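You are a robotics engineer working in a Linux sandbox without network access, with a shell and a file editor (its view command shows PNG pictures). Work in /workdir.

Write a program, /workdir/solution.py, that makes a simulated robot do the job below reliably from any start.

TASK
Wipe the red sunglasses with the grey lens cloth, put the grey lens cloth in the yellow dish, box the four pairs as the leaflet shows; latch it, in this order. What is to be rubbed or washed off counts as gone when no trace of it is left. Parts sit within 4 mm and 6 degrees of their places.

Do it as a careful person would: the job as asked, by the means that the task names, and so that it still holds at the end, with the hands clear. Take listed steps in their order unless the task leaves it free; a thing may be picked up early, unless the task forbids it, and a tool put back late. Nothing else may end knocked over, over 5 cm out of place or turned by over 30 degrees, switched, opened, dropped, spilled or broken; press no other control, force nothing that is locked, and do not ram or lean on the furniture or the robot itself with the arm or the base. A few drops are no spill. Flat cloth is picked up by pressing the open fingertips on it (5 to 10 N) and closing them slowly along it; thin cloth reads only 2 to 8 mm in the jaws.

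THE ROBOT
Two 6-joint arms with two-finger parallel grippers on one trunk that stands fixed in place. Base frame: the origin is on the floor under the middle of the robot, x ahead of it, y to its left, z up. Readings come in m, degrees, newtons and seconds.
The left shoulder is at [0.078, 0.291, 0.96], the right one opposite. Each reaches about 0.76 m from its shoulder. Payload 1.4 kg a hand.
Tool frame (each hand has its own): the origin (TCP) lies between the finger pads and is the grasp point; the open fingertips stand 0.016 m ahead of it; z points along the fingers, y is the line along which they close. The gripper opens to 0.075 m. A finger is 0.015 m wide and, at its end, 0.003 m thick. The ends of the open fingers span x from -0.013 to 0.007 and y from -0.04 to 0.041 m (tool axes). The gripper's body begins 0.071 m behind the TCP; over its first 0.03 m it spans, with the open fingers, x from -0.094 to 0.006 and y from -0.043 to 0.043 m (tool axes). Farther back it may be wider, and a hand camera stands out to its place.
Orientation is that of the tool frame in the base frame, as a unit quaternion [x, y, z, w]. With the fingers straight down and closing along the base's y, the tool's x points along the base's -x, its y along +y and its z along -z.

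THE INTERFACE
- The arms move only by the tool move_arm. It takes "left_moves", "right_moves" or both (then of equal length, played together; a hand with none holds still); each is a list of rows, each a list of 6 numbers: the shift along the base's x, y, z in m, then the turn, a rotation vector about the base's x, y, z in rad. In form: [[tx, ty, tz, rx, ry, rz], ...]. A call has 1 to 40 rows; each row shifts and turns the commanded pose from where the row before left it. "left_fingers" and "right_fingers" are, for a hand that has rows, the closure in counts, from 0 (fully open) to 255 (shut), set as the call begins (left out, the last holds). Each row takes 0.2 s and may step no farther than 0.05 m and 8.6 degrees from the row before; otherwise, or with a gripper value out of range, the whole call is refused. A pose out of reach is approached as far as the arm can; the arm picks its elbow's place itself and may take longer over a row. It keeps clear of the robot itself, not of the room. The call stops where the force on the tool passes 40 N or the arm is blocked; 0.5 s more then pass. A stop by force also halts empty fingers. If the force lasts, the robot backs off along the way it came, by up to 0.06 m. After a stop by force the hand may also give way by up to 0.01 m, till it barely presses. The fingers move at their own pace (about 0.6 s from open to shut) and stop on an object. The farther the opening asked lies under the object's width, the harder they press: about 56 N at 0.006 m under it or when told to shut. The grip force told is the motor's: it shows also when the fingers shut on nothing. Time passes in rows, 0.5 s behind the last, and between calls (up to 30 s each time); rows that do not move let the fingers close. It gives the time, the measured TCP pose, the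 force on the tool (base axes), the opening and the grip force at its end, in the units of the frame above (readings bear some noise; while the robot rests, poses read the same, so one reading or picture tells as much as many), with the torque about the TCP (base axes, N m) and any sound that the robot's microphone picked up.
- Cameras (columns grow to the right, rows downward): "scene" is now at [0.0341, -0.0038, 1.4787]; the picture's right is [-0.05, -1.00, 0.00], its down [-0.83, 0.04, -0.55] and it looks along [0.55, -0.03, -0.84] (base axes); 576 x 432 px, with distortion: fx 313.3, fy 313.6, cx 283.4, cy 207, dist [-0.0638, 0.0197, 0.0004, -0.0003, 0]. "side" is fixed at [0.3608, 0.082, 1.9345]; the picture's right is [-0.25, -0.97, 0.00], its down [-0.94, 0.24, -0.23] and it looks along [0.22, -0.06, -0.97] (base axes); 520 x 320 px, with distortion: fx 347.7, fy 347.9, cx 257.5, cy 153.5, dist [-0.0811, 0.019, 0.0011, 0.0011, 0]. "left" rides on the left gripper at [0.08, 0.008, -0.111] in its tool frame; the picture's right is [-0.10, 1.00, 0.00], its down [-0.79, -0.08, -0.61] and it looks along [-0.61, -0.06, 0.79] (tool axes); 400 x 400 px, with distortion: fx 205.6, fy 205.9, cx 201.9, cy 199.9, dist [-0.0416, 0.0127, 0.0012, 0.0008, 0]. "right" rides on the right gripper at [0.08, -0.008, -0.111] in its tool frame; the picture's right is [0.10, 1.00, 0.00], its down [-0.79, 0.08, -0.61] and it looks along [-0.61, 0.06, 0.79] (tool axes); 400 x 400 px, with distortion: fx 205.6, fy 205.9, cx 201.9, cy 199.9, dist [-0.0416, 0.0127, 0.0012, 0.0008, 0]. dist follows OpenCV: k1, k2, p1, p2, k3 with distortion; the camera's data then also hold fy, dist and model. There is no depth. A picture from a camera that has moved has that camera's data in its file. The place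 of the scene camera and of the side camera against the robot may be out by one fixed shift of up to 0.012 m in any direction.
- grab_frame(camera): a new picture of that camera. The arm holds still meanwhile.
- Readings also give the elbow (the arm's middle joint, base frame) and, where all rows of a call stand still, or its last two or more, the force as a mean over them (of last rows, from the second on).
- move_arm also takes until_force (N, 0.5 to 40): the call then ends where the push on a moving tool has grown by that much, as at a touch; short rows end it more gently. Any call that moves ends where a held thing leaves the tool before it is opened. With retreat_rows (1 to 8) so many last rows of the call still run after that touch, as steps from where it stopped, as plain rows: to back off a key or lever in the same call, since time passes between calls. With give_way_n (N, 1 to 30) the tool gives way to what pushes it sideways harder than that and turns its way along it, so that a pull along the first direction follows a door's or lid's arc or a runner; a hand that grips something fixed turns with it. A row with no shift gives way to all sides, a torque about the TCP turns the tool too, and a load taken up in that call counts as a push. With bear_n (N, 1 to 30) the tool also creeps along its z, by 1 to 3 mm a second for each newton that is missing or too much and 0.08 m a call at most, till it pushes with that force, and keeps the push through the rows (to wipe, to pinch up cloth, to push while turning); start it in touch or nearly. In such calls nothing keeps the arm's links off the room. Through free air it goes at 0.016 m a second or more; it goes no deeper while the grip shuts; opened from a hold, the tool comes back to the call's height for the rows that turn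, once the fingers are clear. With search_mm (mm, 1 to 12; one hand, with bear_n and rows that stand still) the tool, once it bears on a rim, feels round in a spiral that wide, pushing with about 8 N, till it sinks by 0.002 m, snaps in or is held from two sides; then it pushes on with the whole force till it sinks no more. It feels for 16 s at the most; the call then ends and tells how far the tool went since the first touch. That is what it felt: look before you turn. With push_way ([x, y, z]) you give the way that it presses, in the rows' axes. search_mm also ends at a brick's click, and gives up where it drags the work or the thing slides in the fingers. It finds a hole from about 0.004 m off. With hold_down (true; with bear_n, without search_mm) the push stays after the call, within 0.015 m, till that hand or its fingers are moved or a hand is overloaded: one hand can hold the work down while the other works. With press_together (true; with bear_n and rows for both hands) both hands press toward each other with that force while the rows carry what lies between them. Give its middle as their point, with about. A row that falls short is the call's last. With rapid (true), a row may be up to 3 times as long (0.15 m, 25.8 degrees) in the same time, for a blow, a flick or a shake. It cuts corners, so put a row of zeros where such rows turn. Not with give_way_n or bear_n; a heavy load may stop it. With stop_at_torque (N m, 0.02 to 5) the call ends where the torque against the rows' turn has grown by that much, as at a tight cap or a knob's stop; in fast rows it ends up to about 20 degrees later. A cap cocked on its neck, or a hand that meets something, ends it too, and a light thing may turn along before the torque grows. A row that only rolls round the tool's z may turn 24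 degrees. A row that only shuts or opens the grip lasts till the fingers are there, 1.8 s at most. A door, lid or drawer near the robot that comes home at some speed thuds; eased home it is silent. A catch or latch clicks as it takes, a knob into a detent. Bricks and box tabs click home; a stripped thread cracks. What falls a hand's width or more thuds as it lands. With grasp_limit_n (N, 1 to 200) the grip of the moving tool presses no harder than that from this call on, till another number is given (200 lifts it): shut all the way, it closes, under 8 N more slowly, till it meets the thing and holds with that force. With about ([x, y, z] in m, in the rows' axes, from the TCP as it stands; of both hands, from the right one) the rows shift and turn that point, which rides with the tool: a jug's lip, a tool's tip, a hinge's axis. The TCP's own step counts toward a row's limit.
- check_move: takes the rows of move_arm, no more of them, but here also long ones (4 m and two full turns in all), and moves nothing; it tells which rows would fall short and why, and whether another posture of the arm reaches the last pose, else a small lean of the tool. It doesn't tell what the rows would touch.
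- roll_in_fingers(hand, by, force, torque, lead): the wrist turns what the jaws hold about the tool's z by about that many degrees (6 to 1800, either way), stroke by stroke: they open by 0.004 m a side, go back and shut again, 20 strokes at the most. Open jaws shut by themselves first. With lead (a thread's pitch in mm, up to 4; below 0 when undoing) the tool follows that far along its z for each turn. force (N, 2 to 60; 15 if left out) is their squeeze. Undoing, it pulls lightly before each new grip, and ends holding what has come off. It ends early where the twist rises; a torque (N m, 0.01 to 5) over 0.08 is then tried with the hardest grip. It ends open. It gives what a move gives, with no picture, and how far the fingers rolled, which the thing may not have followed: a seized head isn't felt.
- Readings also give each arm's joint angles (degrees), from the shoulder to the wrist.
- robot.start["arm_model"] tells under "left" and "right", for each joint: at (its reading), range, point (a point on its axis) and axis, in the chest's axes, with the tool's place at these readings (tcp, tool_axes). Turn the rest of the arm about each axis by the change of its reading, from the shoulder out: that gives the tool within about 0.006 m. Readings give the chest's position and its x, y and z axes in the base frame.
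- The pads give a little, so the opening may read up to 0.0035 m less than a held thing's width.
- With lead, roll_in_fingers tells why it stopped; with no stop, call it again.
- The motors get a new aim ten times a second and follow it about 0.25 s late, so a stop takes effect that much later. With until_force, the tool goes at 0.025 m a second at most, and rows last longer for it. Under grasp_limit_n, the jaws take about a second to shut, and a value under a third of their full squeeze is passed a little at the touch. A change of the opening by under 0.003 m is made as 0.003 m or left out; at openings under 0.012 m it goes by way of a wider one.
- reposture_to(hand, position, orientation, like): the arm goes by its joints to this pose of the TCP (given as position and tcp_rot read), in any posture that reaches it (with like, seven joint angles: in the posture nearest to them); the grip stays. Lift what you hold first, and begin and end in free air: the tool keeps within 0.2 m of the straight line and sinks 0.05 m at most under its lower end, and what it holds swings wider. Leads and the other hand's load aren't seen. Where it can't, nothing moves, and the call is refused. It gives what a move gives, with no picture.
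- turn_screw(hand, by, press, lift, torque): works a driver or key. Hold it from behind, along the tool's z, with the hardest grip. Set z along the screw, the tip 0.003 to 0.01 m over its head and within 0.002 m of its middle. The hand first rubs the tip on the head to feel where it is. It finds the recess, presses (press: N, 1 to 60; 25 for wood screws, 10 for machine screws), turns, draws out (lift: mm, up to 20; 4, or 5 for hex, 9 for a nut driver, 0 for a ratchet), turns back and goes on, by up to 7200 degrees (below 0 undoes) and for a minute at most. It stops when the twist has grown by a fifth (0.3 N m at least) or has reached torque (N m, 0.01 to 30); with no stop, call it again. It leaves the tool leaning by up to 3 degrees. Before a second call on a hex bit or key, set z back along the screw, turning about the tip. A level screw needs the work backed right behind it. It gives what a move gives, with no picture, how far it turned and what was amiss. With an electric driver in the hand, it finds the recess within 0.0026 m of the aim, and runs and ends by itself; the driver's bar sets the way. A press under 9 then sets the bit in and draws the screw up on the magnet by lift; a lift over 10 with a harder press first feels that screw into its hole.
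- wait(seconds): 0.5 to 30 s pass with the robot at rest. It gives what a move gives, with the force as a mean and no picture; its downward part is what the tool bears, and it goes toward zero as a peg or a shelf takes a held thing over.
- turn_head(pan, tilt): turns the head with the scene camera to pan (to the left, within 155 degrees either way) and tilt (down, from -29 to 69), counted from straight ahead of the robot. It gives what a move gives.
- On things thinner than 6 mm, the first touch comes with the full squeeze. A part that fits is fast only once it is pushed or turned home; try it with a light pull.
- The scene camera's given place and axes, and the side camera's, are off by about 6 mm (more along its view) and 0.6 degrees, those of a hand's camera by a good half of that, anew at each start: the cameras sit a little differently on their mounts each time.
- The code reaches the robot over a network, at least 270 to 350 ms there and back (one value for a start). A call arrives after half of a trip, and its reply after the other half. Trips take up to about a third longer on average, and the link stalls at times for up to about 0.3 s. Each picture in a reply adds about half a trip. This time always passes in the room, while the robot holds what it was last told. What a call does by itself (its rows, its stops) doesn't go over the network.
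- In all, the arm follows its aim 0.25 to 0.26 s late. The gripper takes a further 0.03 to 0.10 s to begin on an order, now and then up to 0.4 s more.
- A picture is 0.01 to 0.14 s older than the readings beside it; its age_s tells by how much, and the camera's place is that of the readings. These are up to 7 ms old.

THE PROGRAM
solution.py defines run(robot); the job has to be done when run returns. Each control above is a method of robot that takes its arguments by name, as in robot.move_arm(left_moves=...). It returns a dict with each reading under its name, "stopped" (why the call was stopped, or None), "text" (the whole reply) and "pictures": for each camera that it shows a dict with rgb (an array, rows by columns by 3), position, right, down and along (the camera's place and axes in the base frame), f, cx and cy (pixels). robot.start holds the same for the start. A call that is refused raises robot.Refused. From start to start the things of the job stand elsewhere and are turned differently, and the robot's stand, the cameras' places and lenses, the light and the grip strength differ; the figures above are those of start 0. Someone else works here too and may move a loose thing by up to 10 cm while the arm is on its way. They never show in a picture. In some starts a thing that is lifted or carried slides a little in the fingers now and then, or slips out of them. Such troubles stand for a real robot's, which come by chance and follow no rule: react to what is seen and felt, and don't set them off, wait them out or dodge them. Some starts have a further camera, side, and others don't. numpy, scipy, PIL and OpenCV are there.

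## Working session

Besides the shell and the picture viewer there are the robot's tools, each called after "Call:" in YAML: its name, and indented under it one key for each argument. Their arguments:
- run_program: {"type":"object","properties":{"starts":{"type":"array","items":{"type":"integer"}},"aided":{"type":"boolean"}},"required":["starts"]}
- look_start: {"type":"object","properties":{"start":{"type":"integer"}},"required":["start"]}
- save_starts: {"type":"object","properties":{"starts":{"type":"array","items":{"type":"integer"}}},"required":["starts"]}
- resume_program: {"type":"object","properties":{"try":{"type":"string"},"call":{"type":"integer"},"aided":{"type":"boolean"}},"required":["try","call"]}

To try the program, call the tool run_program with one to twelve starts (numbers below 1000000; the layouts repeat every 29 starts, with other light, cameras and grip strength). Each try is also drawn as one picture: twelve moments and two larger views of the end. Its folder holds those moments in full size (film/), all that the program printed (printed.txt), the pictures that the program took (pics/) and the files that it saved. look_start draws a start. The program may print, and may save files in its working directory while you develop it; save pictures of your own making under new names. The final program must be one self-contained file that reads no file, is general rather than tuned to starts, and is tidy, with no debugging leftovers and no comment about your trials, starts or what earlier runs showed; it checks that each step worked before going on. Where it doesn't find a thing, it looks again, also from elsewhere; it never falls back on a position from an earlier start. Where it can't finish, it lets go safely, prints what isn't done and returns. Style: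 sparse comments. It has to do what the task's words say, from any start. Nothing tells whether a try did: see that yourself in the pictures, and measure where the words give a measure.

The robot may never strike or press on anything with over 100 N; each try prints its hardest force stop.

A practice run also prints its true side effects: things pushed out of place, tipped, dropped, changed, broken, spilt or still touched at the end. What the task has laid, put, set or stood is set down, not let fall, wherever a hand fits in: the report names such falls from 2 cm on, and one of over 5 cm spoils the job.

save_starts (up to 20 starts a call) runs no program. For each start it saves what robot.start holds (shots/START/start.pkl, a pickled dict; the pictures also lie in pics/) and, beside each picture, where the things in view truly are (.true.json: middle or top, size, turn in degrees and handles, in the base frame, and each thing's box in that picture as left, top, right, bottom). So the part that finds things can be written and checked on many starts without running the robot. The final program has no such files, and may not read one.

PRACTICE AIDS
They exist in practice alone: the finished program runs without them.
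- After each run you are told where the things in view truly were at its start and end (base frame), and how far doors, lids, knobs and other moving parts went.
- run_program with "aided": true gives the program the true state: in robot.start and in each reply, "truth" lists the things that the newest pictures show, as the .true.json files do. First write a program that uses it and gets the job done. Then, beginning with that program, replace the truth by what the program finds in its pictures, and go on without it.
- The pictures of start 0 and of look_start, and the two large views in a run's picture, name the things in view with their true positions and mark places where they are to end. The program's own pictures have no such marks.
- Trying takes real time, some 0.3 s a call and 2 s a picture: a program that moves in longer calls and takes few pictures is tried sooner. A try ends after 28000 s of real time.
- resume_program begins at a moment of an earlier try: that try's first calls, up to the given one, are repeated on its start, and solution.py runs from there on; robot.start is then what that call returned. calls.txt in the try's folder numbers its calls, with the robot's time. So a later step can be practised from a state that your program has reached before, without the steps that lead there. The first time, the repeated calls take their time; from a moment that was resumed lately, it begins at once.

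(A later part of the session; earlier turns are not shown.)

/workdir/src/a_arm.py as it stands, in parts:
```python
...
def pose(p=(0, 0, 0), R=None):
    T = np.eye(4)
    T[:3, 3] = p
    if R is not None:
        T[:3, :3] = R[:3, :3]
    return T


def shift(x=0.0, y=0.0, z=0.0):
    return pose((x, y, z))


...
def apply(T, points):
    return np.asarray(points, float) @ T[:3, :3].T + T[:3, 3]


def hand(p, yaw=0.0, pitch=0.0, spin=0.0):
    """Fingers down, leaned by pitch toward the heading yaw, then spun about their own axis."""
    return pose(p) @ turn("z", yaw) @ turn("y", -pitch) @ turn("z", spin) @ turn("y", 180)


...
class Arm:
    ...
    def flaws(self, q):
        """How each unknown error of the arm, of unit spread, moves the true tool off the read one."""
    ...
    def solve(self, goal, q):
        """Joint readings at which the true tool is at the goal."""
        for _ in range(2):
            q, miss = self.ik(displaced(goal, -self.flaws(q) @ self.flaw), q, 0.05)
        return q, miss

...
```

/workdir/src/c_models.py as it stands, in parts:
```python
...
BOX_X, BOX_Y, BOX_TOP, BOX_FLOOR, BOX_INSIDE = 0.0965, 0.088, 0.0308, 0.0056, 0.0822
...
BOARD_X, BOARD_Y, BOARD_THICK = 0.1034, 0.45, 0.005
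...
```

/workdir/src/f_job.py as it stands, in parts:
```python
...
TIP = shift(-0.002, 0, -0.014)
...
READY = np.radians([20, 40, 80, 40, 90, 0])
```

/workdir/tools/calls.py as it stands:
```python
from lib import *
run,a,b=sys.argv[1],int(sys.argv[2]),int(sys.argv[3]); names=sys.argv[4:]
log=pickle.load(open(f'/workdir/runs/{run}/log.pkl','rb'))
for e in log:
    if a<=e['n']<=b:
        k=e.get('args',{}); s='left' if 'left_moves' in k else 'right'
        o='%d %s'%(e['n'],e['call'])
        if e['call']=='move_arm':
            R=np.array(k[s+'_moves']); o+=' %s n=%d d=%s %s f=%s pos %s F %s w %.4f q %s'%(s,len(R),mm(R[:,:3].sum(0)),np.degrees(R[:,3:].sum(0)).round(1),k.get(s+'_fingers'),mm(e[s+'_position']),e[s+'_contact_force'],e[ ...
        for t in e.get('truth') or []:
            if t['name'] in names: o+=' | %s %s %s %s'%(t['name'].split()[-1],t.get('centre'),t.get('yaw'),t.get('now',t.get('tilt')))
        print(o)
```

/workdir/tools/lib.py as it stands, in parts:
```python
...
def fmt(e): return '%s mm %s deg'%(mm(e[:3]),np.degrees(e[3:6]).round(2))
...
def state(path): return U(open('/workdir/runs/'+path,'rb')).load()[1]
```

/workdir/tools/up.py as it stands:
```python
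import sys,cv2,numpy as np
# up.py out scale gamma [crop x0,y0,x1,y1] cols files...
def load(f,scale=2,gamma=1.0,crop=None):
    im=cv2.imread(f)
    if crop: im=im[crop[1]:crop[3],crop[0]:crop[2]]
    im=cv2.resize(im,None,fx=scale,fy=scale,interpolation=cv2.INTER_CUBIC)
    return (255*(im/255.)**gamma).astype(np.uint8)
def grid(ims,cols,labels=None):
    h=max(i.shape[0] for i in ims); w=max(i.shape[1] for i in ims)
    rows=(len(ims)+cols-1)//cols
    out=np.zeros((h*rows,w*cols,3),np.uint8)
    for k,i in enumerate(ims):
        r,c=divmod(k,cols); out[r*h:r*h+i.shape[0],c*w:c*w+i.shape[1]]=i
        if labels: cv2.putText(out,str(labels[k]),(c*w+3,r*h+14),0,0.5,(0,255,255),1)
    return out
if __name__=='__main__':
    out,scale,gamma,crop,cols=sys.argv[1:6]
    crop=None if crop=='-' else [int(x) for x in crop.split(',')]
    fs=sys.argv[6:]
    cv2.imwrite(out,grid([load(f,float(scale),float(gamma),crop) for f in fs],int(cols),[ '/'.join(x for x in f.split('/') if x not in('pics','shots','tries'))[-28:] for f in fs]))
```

```bash
cd /workdir && python3 tools/calls.py 036_start10 143 160 'sunglasses box' 'sunglasses box lid' 'green sunglasses' | cut -c1-260; python3 tools/calls.py 036_start12 150 162 'sunglasses box' 'sunglasses box lid' 'green sunglasses' | cut -c1-260;  python3 tools/calls.py 036_start3 150 160 'sunglasses box' 'sunglasses box lid' 'green sunglasses' | cut -c1-260; ls runs/036_start10 | grep -E '01[45]'
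```

```text
143 move_arm right n=24 d=[ 104.4 -296.4 -225.7] [-60.7  78.3 -40.7] f=None pos [ 409.4 -277.3  888. ] F [-5.4, 1.1, -1.2] w 0.0030 q [ -3.  27.  93.  69.  62. -94.] | sunglasses [0.418, -0.27, 0.866] -89.0 1 | box [0.437, -0.1, 0.769] -90.0 0 | lid [0.573, -0
144 grab_frame | sunglasses [0.418, -0.27, 0.866] -89.0 1 | box [0.437, -0.1, 0.769] -90.0 0 | lid [0.573, -0.1, 0.877] None 100.0
145 move_arm right n=14 d=[ 73.7 177.5 -61.6] [  1.  -18.5  -0.3] f=None pos [ 483.6 -104.3  832.4] F [0.5, 0.1, 1.4] w 0.0030 q [ 22.  34.  96.  28.  68. -66.] | sunglasses [0.496, -0.098, 0.813] -90.0 17 | box [0.437, -0.1, 0.769] -90.0 0 | lid [0.573, -0.1,
146 grab_frame | sunglasses [0.496, -0.098, 0.813] -90.0 17 | box [0.437, -0.1, 0.769] -90.0 0 | lid [0.573, -0.1, 0.877] None 100.0
147 move_arm right n=7 d=[ 10.6   2.6 -13.7] [-0.5 -0.3  1.4] f=None pos [ 481.4 -105.5  810.3] F [-5.4, -1.4, 0.1] w 0.0030 q [ 22.  38.  95.  28.  68. -67.] | sunglasses [0.492, -0.099, 0.791] -90.0 15 | box [0.437, -0.1, 0.769] -90.0 0 | lid [0.573, -0.1, 0
148 move_arm right n=3 d=[2.7 0.2 1.3] [ 0.4  0.4 -1.6] f=None pos [ 487.2 -103.2  812.9] F [-4.3, -0.8, 0.4] w 0.0030 q [ 22.  38.  94.  28.  68. -67.] | sunglasses [0.498, -0.097, 0.793] -90.0 16 | box [0.437, -0.1, 0.769] -90.0 0 | lid [0.573, -0.1, 0.877] 
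149 move_arm right n=3 d=[-6.4 -3.8 13.1] [ 0.3 -0.7 -0.2] f=None pos [ 484.8 -104.4  811.5] F [3.6, 1.7, -0.9] w 0.0030 q [ 22.  38.  95.  28.  68. -67.] | sunglasses [0.496, -0.098, 0.791] -90.0 15 | box [0.437, -0.1, 0.769] -90.0 0 | lid [0.573, -0.1, 0.877
150 grab_frame | sunglasses [0.496, -0.098, 0.791] -90.0 15 | box [0.437, -0.1, 0.769] -90.0 0 | lid [0.573, -0.1, 0.877] None 100.0
151 move_arm right n=5 d=[ -7.   -4.4 -32.6] [-1.1  2.8 -0.2] f=None pos [ 481.5 -106.9  803.2] F [-0.6, 0.5, 2.6] w 0.0030 q [ 22.  38.  96.  27.  68. -66.] | sunglasses [0.493, -0.101, 0.784] -90.0 15 | box [0.437, -0.1, 0.769] -90.0 0 | lid [0.573, -0.1, 0.
152 move_arm right n=3 d=[14.7  1.1  6.3] [-0.7 -2.9  1. ] f=None pos [ 485.  -105.9  802.9] F [-6.3, -1.7, 1.9] w 0.0030 q [ 22.  39.  96.  26.  68. -67.] | sunglasses [0.496, -0.1, 0.783] -90.0 15 | box [0.437, -0.1, 0.769] -90.0 0 | lid [0.573, -0.1, 0.877]
153 move_arm right n=4 d=[ 1.1  0.4 -3.2] [ 0.  -0.1  0. ] f=None pos [ 485.8 -105.9  803. ] F [-6.9, -2.4, 3.3] w 0.0030 q [ 22.  39.  96.  26.  68. -67.] | sunglasses [0.497, -0.099, 0.783] -90.0 15 | box [0.437, -0.1, 0.769] -90.0 0 | lid [0.573, -0.1, 0.87
154 grab_frame | sunglasses [0.497, -0.099, 0.783] -90.0 15 | box [0.437, -0.1, 0.769] -90.0 0 | lid [0.573, -0.1, 0.877] None 100.0
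155 move_arm right n=4 d=[0. 0. 0.] [0. 0. 0.] f=214 pos [ 487.1 -105.1  799. ] F [-3.6, -0.8, 1.3] w 0.0119 q [ 22.  39.  95.  26.  68. -67.] | sunglasses [0.495, -0.1, 0.782] -90.0 20 | box [0.437, -0.1, 0.769] -90.0 0 | lid [0.573, -0.1, 0.877] None 100.0
156 move_arm right n=7 d=[ 7.  -1.3 19.3] [ 0.6 -5.  -0.1] f=None pos [ 496.1 -106.1  797.5] F [3.4, 2.4, -1.0] w 0.0119 q [ 22.  39.  97.  21.  70. -67.] | sunglasses [0.503, -0.1, 0.782] -90.0 0 | box [0.437, -0.1, 0.769] -90.0 0 | lid [0.573, -0.1, 0.877] N
157 move_arm right n=6 d=[-1.   7.  53.6] [-0.2 -2.4  0.8] f=None pos [ 498.2 -105.3  843.8] F [0.6, -0.4, -2.5] w 0.0119 q [ 22.  33.  97.  25.  70. -67.] | sunglasses [0.504, -0.1, 0.782] -90.0 0 | lid [0.573, -0.1, 0.877] None 100.0 | box [0.437, -0.1, 0.76
158 move_arm right n=17 d=[2.3 0.5 4.9] [ -3.4  22.3 -78.6] f=0 pos [503.2 -96.9 877.6] F [-7.5, -2.1, -1.3] w 0.0748 q [25. 49. 58. 59. 94. 10.] | sunglasses [0.513, -0.097, 0.782] -96.0 0 | lid [0.582, -0.105, 0.877] None 100.0 | box [0.447, -0.091, 0.769] -
159 grab_frame | sunglasses [0.513, -0.097, 0.782] -96.0 0 | lid [0.582, -0.105, 0.877] None 100.0 | box [0.447, -0.091, 0.769] -96.0 0
160 move_arm right n=14 d=[-239.8 -263.2   99.4] [ -2.   16.9 -12.9] f=None pos [ 274.1 -363.6  969.3] F [3.4, -0.4, 1.7] w 0.0748 q [-12.   0. 107.  74.  93. -12.] | sunglasses [0.513, -0.097, 0.782] -96.0 0 | box [0.447, -0.091, 0.769] -96.0 0 | lid [0.582, 
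150 move_arm right n=3 d=[12.1 -1.5  2. ] [ 1.3 -1.7 -0.9] f=None pos [488.5  56.6 824.6] F [-1.7, 0.0, 1.3] w 0.0028 q [ 38.  52.  68.  32.  71. -52.] | sunglasses [0.496, 0.05, 0.794] -90.0 12 | box [0.437, 0.05, 0.769] -90.0 0 | lid [0.573, 0.05, 0.877] Non
151 grab_frame | sunglasses [0.496, 0.05, 0.794] -90.0 12 | box [0.437, 0.05, 0.769] -90.0 0 | lid [0.573, 0.05, 0.877] None 100.0
152 move_arm right n=5 d=[-0.7 -0.5 -9.4] [-0.  0.  0.] f=None pos [490.6  58.5 819.2] F [0.2, 0.4, 2.1] w 0.0028 q [ 38.  52.  69.  31.  71. -52.] | sunglasses [0.499, 0.052, 0.789] -90.0 12 | box [0.437, 0.05, 0.769] -90.0 0 | lid [0.573, 0.05, 0.877] None 1
153 move_arm right n=3 d=[-1.3 -1.  -3.2] [-0.1  0.2 -0. ] f=None pos [488.7  57.3 814.4] F [0.4, 1.6, 2.2] w 0.0028 q [ 38.  52.  70.  30.  71. -52.] | sunglasses [0.497, 0.05, 0.784] -90.0 12 | box [0.437, 0.05, 0.769] -90.0 0 | lid [0.573, 0.05, 0.877] None
154 move_arm right n=3 d=[ 2.8  2.1 10.9] [-0.1  0.1 -0. ] f=None pos [489.   57.3 815.3] F [-6.4, -3.6, 0.0] w 0.0028 q [ 38.  52.  70.  30.  71. -52.] | sunglasses [0.497, 0.05, 0.785] -90.0 12 | box [0.437, 0.05, 0.769] -90.0 0 | lid [0.573, 0.05, 0.877] No
155 move_arm right n=4 d=[9.2 7.  1.1] [ 1.7 -2.2  0. ] f=None pos [490.6  59.3 813.4] F [-6.3, -4.5, 1.0] w 0.0028 q [ 38.  53.  69.  30.  70. -52.] | sunglasses [0.498, 0.053, 0.783] -89.0 12 | box [0.437, 0.05, 0.769] -90.0 0 | lid [0.573, 0.05, 0.877] None
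156 grab_frame | sunglasses [0.498, 0.053, 0.783] -89.0 12 | box [0.437, 0.05, 0.769] -90.0 0 | lid [0.573, 0.05, 0.877] None 100.0
157 move_arm right n=4 d=[0. 0. 0.] [0. 0. 0.] f=215 pos [491.5  59.8 814.2] F [-6.2, -3.4, 0.5] w 0.0117 q [ 38.  53.  69.  30.  70. -52.] | sunglasses [0.501, 0.053, 0.782] -89.0 5 | box [0.437, 0.05, 0.769] -90.0 0 | lid [0.573, 0.05, 0.877] None 100.0
158 move_arm right n=6 d=[ 9.7 -3.7 27.1] [ 0.1 -4.9 -0.9] f=None pos [500.   60.2 816.4] F [4.8, 4.6, -0.6] w 0.0117 q [ 37.  53.  69.  28.  72. -53.] | sunglasses [0.503, 0.053, 0.782] -89.0 0 | box [0.437, 0.05, 0.769] -90.0 0 | lid [0.573, 0.05, 0.877] Non
159 move_arm right n=6 d=[-4.9  3.7 57.3] [-0.4 -2.3  0.4] f=None pos [501.3  59.7 866.2] F [0.2, -0.1, -2.5] w 0.0117 q [ 38.  48.  68.  33.  74. -53.] | sunglasses [0.503, 0.053, 0.782] -89.0 0 | lid [0.573, 0.05, 0.877] None 100.0 | box [0.437, 0.05, 0.769]
160 move_arm right n=17 d=[-23.   -4.9 -18.3] [ 10.1  18.2 -74.9] f=0 pos [482.9  56.4 885.4] F [-5.7, -6.4, -2.4] w 0.0750 q [ 42.  49.  60.  42. 103.  22.] | sunglasses [0.503, 0.053, 0.782] -89.0 0 | lid [0.573, 0.05, 0.877] None 100.0 | box [0.437, 0.05, 0
161 grab_frame | sunglasses [0.503, 0.053, 0.782] -89.0 0 | lid [0.573, 0.05, 0.877] None 100.0 | box [0.437, 0.05, 0.769] -90.0 0
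162 move_arm right n=17 d=[-190.8 -429.   102.3] [ -7.3  29.  -13.1] f=None pos [ 289.4 -367.7  967.4] F [0.1, 0.5, -2.4] w 0.0750 q [-12.   1. 106.  72.  92. -15.] | sunglasses [0.503, 0.053, 0.782] -89.0 0 | box [0.437, 0.05, 0.769] -90.0 0
150 grab_frame | sunglasses [0.547, -0.05, 0.792] -90.0 14 | box [0.487, -0.05, 0.769] -90.0 0 | lid [0.623, -0.05, 0.877] None 100.0
151 move_arm right n=5 d=[ 3. -4. -8.] [ 0.2 -0.1 -0.5] f=None pos [536.6 -55.8 804.5] F [0.4, 0.0, 2.0] w 0.0029 q [ 24.  53.  68.  38.  67. -62.] | sunglasses [0.548, -0.05, 0.787] -90.0 15 | box [0.487, -0.05, 0.769] -90.0 0 | lid [0.623, -0.05, 0.877] None
152 move_arm right n=3 d=[-3.4  5.  -2. ] [0.1 0.2 0.6] f=None pos [535.  -53.6 802.8] F [-0.6, 0.4, 1.7] w 0.0029 q [ 24.  54.  68.  38.  67. -62.] | sunglasses [0.547, -0.05, 0.785] -90.0 14 | box [0.487, -0.05, 0.769] -90.0 0 | lid [0.623, -0.05, 0.877] Non
153 move_arm right n=5 d=[-0.3 -0.1 -4.3] [ 0.  -0.1  0. ] f=None pos [535.1 -53.4 800.4] F [-0.4, -0.4, 1.9] w 0.0029 q [ 24.  54.  68.  38.  67. -62.] | sunglasses [0.548, -0.049, 0.783] -90.0 14 | box [0.487, -0.05, 0.769] -90.0 0 | lid [0.623, -0.05, 0.877
154 grab_frame | sunglasses [0.548, -0.049, 0.783] -90.0 14 | box [0.487, -0.05, 0.769] -90.0 0 | lid [0.623, -0.05, 0.877] None 100.0
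155 move_arm right n=4 d=[0. 0. 0.] [0. 0. 0.] f=215 pos [536.  -52.8 799.1] F [0.5, -0.2, 1.6] w 0.0119 q [ 24.  54.  69.  37.  67. -62.] | sunglasses [0.546, -0.05, 0.782] -90.0 19 | box [0.487, -0.05, 0.769] -90.0 0 | lid [0.623, -0.05, 0.877] None 100.0
156 move_arm right n=7 d=[21.3 -3.2 31.1] [-1.1 -7.8  0.5] f=None pos [543.  -53.9 796. ] F [6.1, 2.8, -0.8] w 0.0119 q [ 24.  54.  71.  34.  68. -63.] | sunglasses [0.553, -0.049, 0.782] -90.0 1 | box [0.487, -0.05, 0.769] -90.0 0 | lid [0.623, -0.05, 0.877] 
157 move_arm right n=6 d=[ 0.2 -0.5 55.2] [-0.3 -2.3  0. ] f=None pos [545.3 -55.3 842.8] F [0.6, 0.1, -2.5] w 0.0119 q [ 24.  48.  70.  37.  70. -63.] | sunglasses [0.554, -0.05, 0.782] -90.0 0 | lid [0.623, -0.05, 0.877] None 100.0 | box [0.487, -0.05, 0.769
158 move_arm right n=18 d=[-12.1   1.1   1.5] [  6.3  15.4 -76.9] f=0 pos [540.6 -51.9 878.2] F [-7.9, -5.0, -2.1] w 0.0745 q [28. 51. 55. 49. 97. 14.] | sunglasses [0.554, -0.05, 0.782] -90.0 0 | lid [0.623, -0.05, 0.877] None 100.0 | box [0.487, -0.05, 0.769
159 grab_frame | sunglasses [0.554, -0.05, 0.782] -90.0 0 | lid [0.623, -0.05, 0.877] None 100.0 | box [0.487, -0.05, 0.769] -90.0 0
160 move_arm right n=15 d=[-276.7 -314.2  100.4] [ -2.7  28.7 -12.9] f=None pos [ 270.5 -363.2  967.8] F [2.6, 0.2, 0.5] w 0.0745 q [-14.   0. 108.  75.  91. -12.] | sunglasses [0.554, -0.05, 0.782] -90.0 0 | box [0.487, -0.05, 0.769] -90.0 0
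f0015_scene.jpg
f0015_spot_green.jpg
f0015_spot_white.jpg
f0141_inspect.jpg
f0144_held.jpg
f0144_scene.jpg
f0146_scene.jpg
f0150_scene.jpg
f0159_scene.jpg
f0159_stowed.jpg
p0015_right.png
p0141_left.png
p0144_right.png
p0146_right.png
p0150_right.png
p0154_right.png
p0159_right.png
```

```bash
cd /workdir && cat > tools/reach.py <<'E'
from lib import *
J=state('036_start0/state_surveyed.pkl'); A=J.right
print(J.scene.x[:7], np.degrees(A.limits).round())
pt=apply(J.scene.board,[BOARD_X+.118,-BOX_Y-.077,-.002]); x,y=pt[:2]-A.points[0,:2]; print(pt,np.hypot(x,y))
for pitch in range(36,62,3):
  o='%d'%pitch
  for dz in (0,.025):
    g=shift(z=dz)@hand(pt,np.degrees(np.arctan2(y,x)),pitch)@TIP
    q,m=A.solve(g,READY); o+=' | %s %.4f camz %.3f'%(np.degrees(q).round(),m,apply(g,[.08,0,-.111])[2]-pt[2])
  print(o)
print(fmt(A.flaws(q)@A.flaw))
for run,c,side in(('036_start10','white','right'),('036_start12','orange','left'),('036_start12','white','right'),('036_start10','red','left'),('036_start0','white','right')):
  J=state(run+'/state_surveyed.pkl'); A=getattr(J,side); p=J.pairs[c]; s=A.sign
  print(run,c,p.pose[:3,3])
  for off,pitch in((0,30),(0,20),(0,10),(0,0),(10,30),(20,30)):
    g=p.pose@hand(p.bridge+[0,s*.006,.003],-s*(90-off),pitch); q,m=A.solve(g,READY); q2,m2=A.solve(shift(z=.07)@g,READY); print('  ',off,pitch,np.degrees(q).round(),'%.4f'%m,np.degrees(q2).round(),'%.4f'%m2)
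E
python3 tools/reach.py; python3 tools/up.py /tmp/a.png 1 0.7 - 3 runs/036_start10/p0154_right.png runs/036_start10/p0159_right.png runs/036_start3/p0225_right.png runs/036_start3/p0236_right.png runs/036_start3/p0222_left.png runs/036_start3/p0211_right.png; ls runs/036_start3/film
```

```text
[0.478  0.0018 0.7554 0.0098 0.4774 0.0024 0.0097] [[-148.  173.]
 [ -88.  118.]
 [  18.  175.]
 [ -88.   88.]
 [   2.  178.]
 [-118.  118.]]
[ 0.7004 -0.1605  0.7534] 0.6554622880151487
36 | [11. 90. 21. 52. 88. -3.] 0.1665 camz 0.055 | [11. 85. 21. 55. 88. -3.] 0.1909 camz 0.080
39 | [12. 81. 25. 36. 89. -3.] 0.1301 camz 0.048 | [12. 81. 21. 42. 89. -3.] 0.1290 camz 0.073
42 | [12. 81. 30. 28. 89. -3.] 0.0000 camz 0.041 | [12. 79. 28. 32. 89. -3.] 0.0000 camz 0.066
45 | [12. 75. 43. 18. 89. -3.] 0.0000 camz 0.033 | [12. 73. 42. 21. 89. -3.] 0.0000 camz 0.058
48 | [12. 72. 51.  9. 89. -3.] 0.0000 camz 0.026 | [12. 70. 51. 13. 89. -3.] 0.0000 camz 0.051
51 | [12. 70. 58.  2. 89. -3.] 0.0000 camz 0.018 | [12. 67. 58.  5. 89. -3.] 0.0000 camz 0.043
54 | [12. 69. 63. -5. 89. -3.] 0.0000 camz 0.010 | [12. 66. 63. -2. 89. -3.] 0.0000 camz 0.035
57 | [ 12.  68.  68. -11.  90.  -3.] 0.0000 camz 0.003 | [12. 65. 68. -8. 90. -3.] 0.0000 camz 0.028
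60 | [ 12.  67.  71. -18.  90.  -3.] 0.0000 camz -0.005 | [ 12.  64.  72. -15.  90.  -3.] 0.0000 camz 0.020
[-10.7   7.5   7.7] mm [ 2.85 -0.72 -1.32] deg
036_start10 white [ 0.3793 -0.4671  0.7581]
   0 30 [ -35.   40.   96.   64.   68. -115.] 0.0258 [ -35.   33.   90.   77.   68. -115.] 0.0257
   0 20 [ -31.   35.  104.   54.   76. -115.] 0.0144 [ -31.   28.   97.   68.   75. -115.] 0.0143
   0 10 [ -27.   31.  110.   45.   84. -115.] 0.0042 [ -27.   23.  103.   60.   84. -115.] 0.0041
   0 0 [ -23.   28.  116.   37.   92. -113.] 0.0000 [ -22.   20.  109.   52.   92. -113.] 0.0000
   10 30 [ -36.   38.  100.   58.   66. -115.] 0.0071 [ -36.   31.   93.   71.   66. -115.] 0.0070
   20 30 [ -36.   35.  104.   51.   64. -108.] 0.0000 [ -36.   28.   97.   65.   64. -108.] 0.0000
036_start12 orange [0.3635 0.4181 0.7544]
   0 30 [ -30.   34.  109.   51.   64. -115.] 0.0153 [ -30.   26.  103.   65.   64. -115.] 0.0152
   0 20 [ -26.   29.  115.   43.   72. -115.] 0.0025 [ -25.   20.  108.   58.   72. -115.] 0.0025
   0 10 [ -21.   25.  120.   36.   80. -110.] 0.0000 [ -21.   17.  113.   51.   80. -110.] 0.0000
   0 0 [ -15.   24.  124.   30.   89. -105.] 0.0000 [ -15.   15.  117.   46.   89. -105.] 0.0000
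   10 30 [ -31.   31.  112.   45.   62. -113.] 0.0000 [ -31.   23.  106.   60.   62. -113.] 0.0000
   20 30 [ -31.   29.  116.   39.   60. -102.] 0.0000 [ -31.   20.  110.   54.   60. -102.] 0.0000
036_start12 white [ 0.3652 -0.3187  0.758 ]
   0 30 [ -13.   24.  122.   40.   62. -107.] 0.0000 [ -13.   15.  115.   55.   62. -107.] 0.0000
   0 20 [  -7.   21.  124.   35.   71. -100.] 0.0000 [  -7.   12.  117.   51.   71. -100.] 0.0000
   0 10 [ -2.  20. 126.  32.  81. -94.] 0.0000 [ -2.  11. 118.  49.  81. -94.] 0.0000
   0 0 [  4.  21. 126.  31.  91. -88.] 0.0000 [  4.  12. 119.  47.  91. -88.] 0.0000
   10 30 [-13.  21. 126.  33.  61. -96.] 0.0000 [-13.  12. 118.  49.  61. -96.] 0.0000
   20 30 [-13.  19. 129.  26.  61. -84.] 0.0000 [-13.   9. 122.  42.  61. -84.] 0.0000
036_start10 red [0.3775 0.0974 0.7566]
   0 30 [ 27.  26. 119.  20.  63. -62.] 0.0000 [ 27.  18. 113.  35.  62. -63.] 0.0000
   0 20 [ 31.  29. 113.  27.  72. -60.] 0.0000 [ 31.  21. 106.  42.  72. -60.] 0.0000
   0 10 [ 35.  33. 107.  35.  81. -57.] 0.0000 [ 35.  25. 100.  49.  81. -58.] 0.0000
   0 0 [ 39.  38.  99.  43.  89. -54.] 0.0000 [ 39.  31.  92.  56.  89. -55.] 0.0000
   10 30 [ 28.  25. 123.  13.  66. -51.] 0.0000 [ 28.  16. 116.  29.  66. -51.] 0.0000
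   20 30 [ 29.  23. 126.   8.  70. -40.] 0.0000 [ 28.  14. 119.  24.  70. -40.] 0.0000
036_start0 white [ 0.4205 -0.3693  0.7554]
   0 30 [ -19.   39.   97.   56.   61. -115.] 0.0000 [ -19.   33.   91.   70.   61. -115.] 0.0000
   0 20 [ -15.   36.  102.   50.   70. -109.] 0.0000 [ -15.   29.   95.   64.   70. -109.] 0.0000
   0 10 [ -10.   34.  105.   45.   80. -103.] 0.0000 [ -10.   27.   98.   60.   80. -103.] 0.0000
   0 0 [ -6.  33. 107.  42.  90. -99.] 0.0000 [ -6.  26. 100.  56.  90. -99.] 0.0000
   10 30 [ -19.   37.  102.   49.   60. -104.] 0.0000 [ -19.   30.   95.   63.   60. -104.] 0.0000
   20 30 [-19.  34. 107.  41.  60. -92.] 0.0000 [-19.  26. 100.  55.  60. -92.] 0.0000
00_0s.png
01_16s.png
02_52s.png
03_80s.png
04_120s.png
05_170s.png
06_243s.png
07_299s.png
08_424s.png
09_531s.png
10_696s.png
11_756s.png
```

View /tmp/a.png

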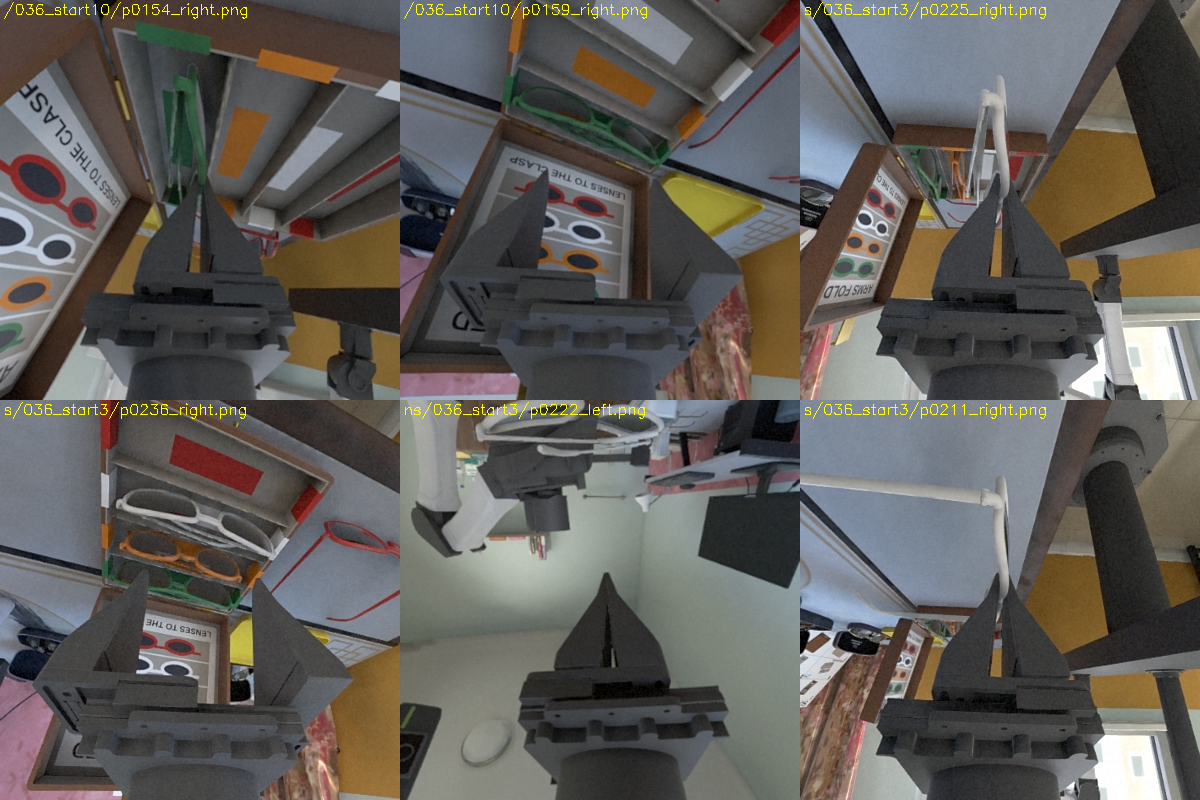

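View /workdir/runs/036_start3/film.png

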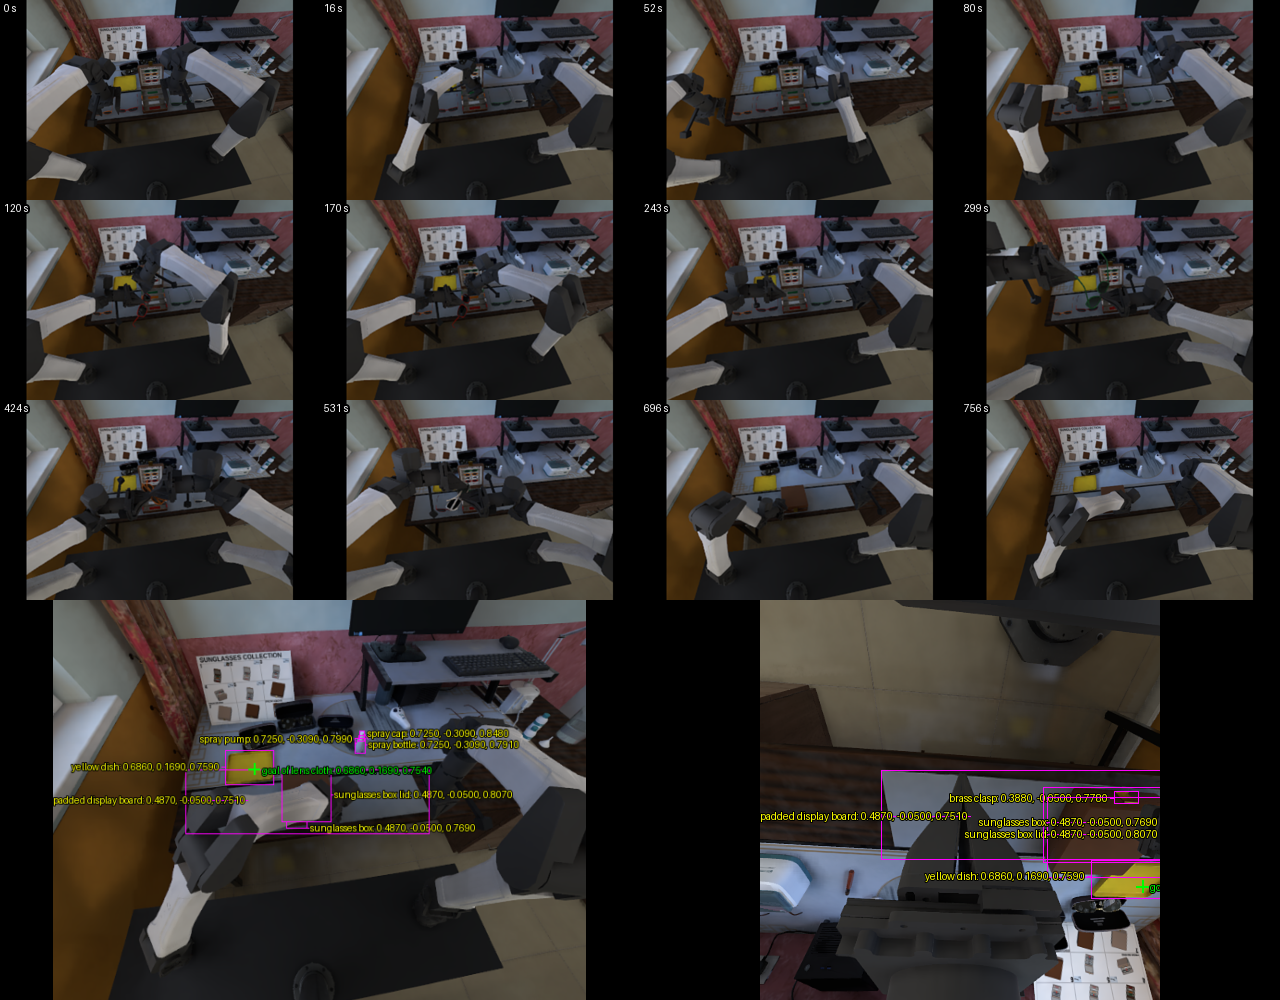

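```bash
cd /workdir && python3 tools/up.py /tmp/a.png 4 0.6 130,80,270,220 3 runs/036_start3/p0287_left.png runs/036_start3/p0295_left.png runs/036_start3/p0307_left.png runs/030_start13/p0188_left.png runs/030_start13/p0207_left.png; ls runs/030_start13 | grep p0
```

```text
p0188_left.png
p0193_scene.png
p0195_scene.png
p0197_scene.png
p0199_scene.png
p0201_scene.png
p0202_left.png
p0207_left.png
p0209_left.png
p0211_left.png
p0213_left.png
p0218_left.png
p0219_scene.png
```

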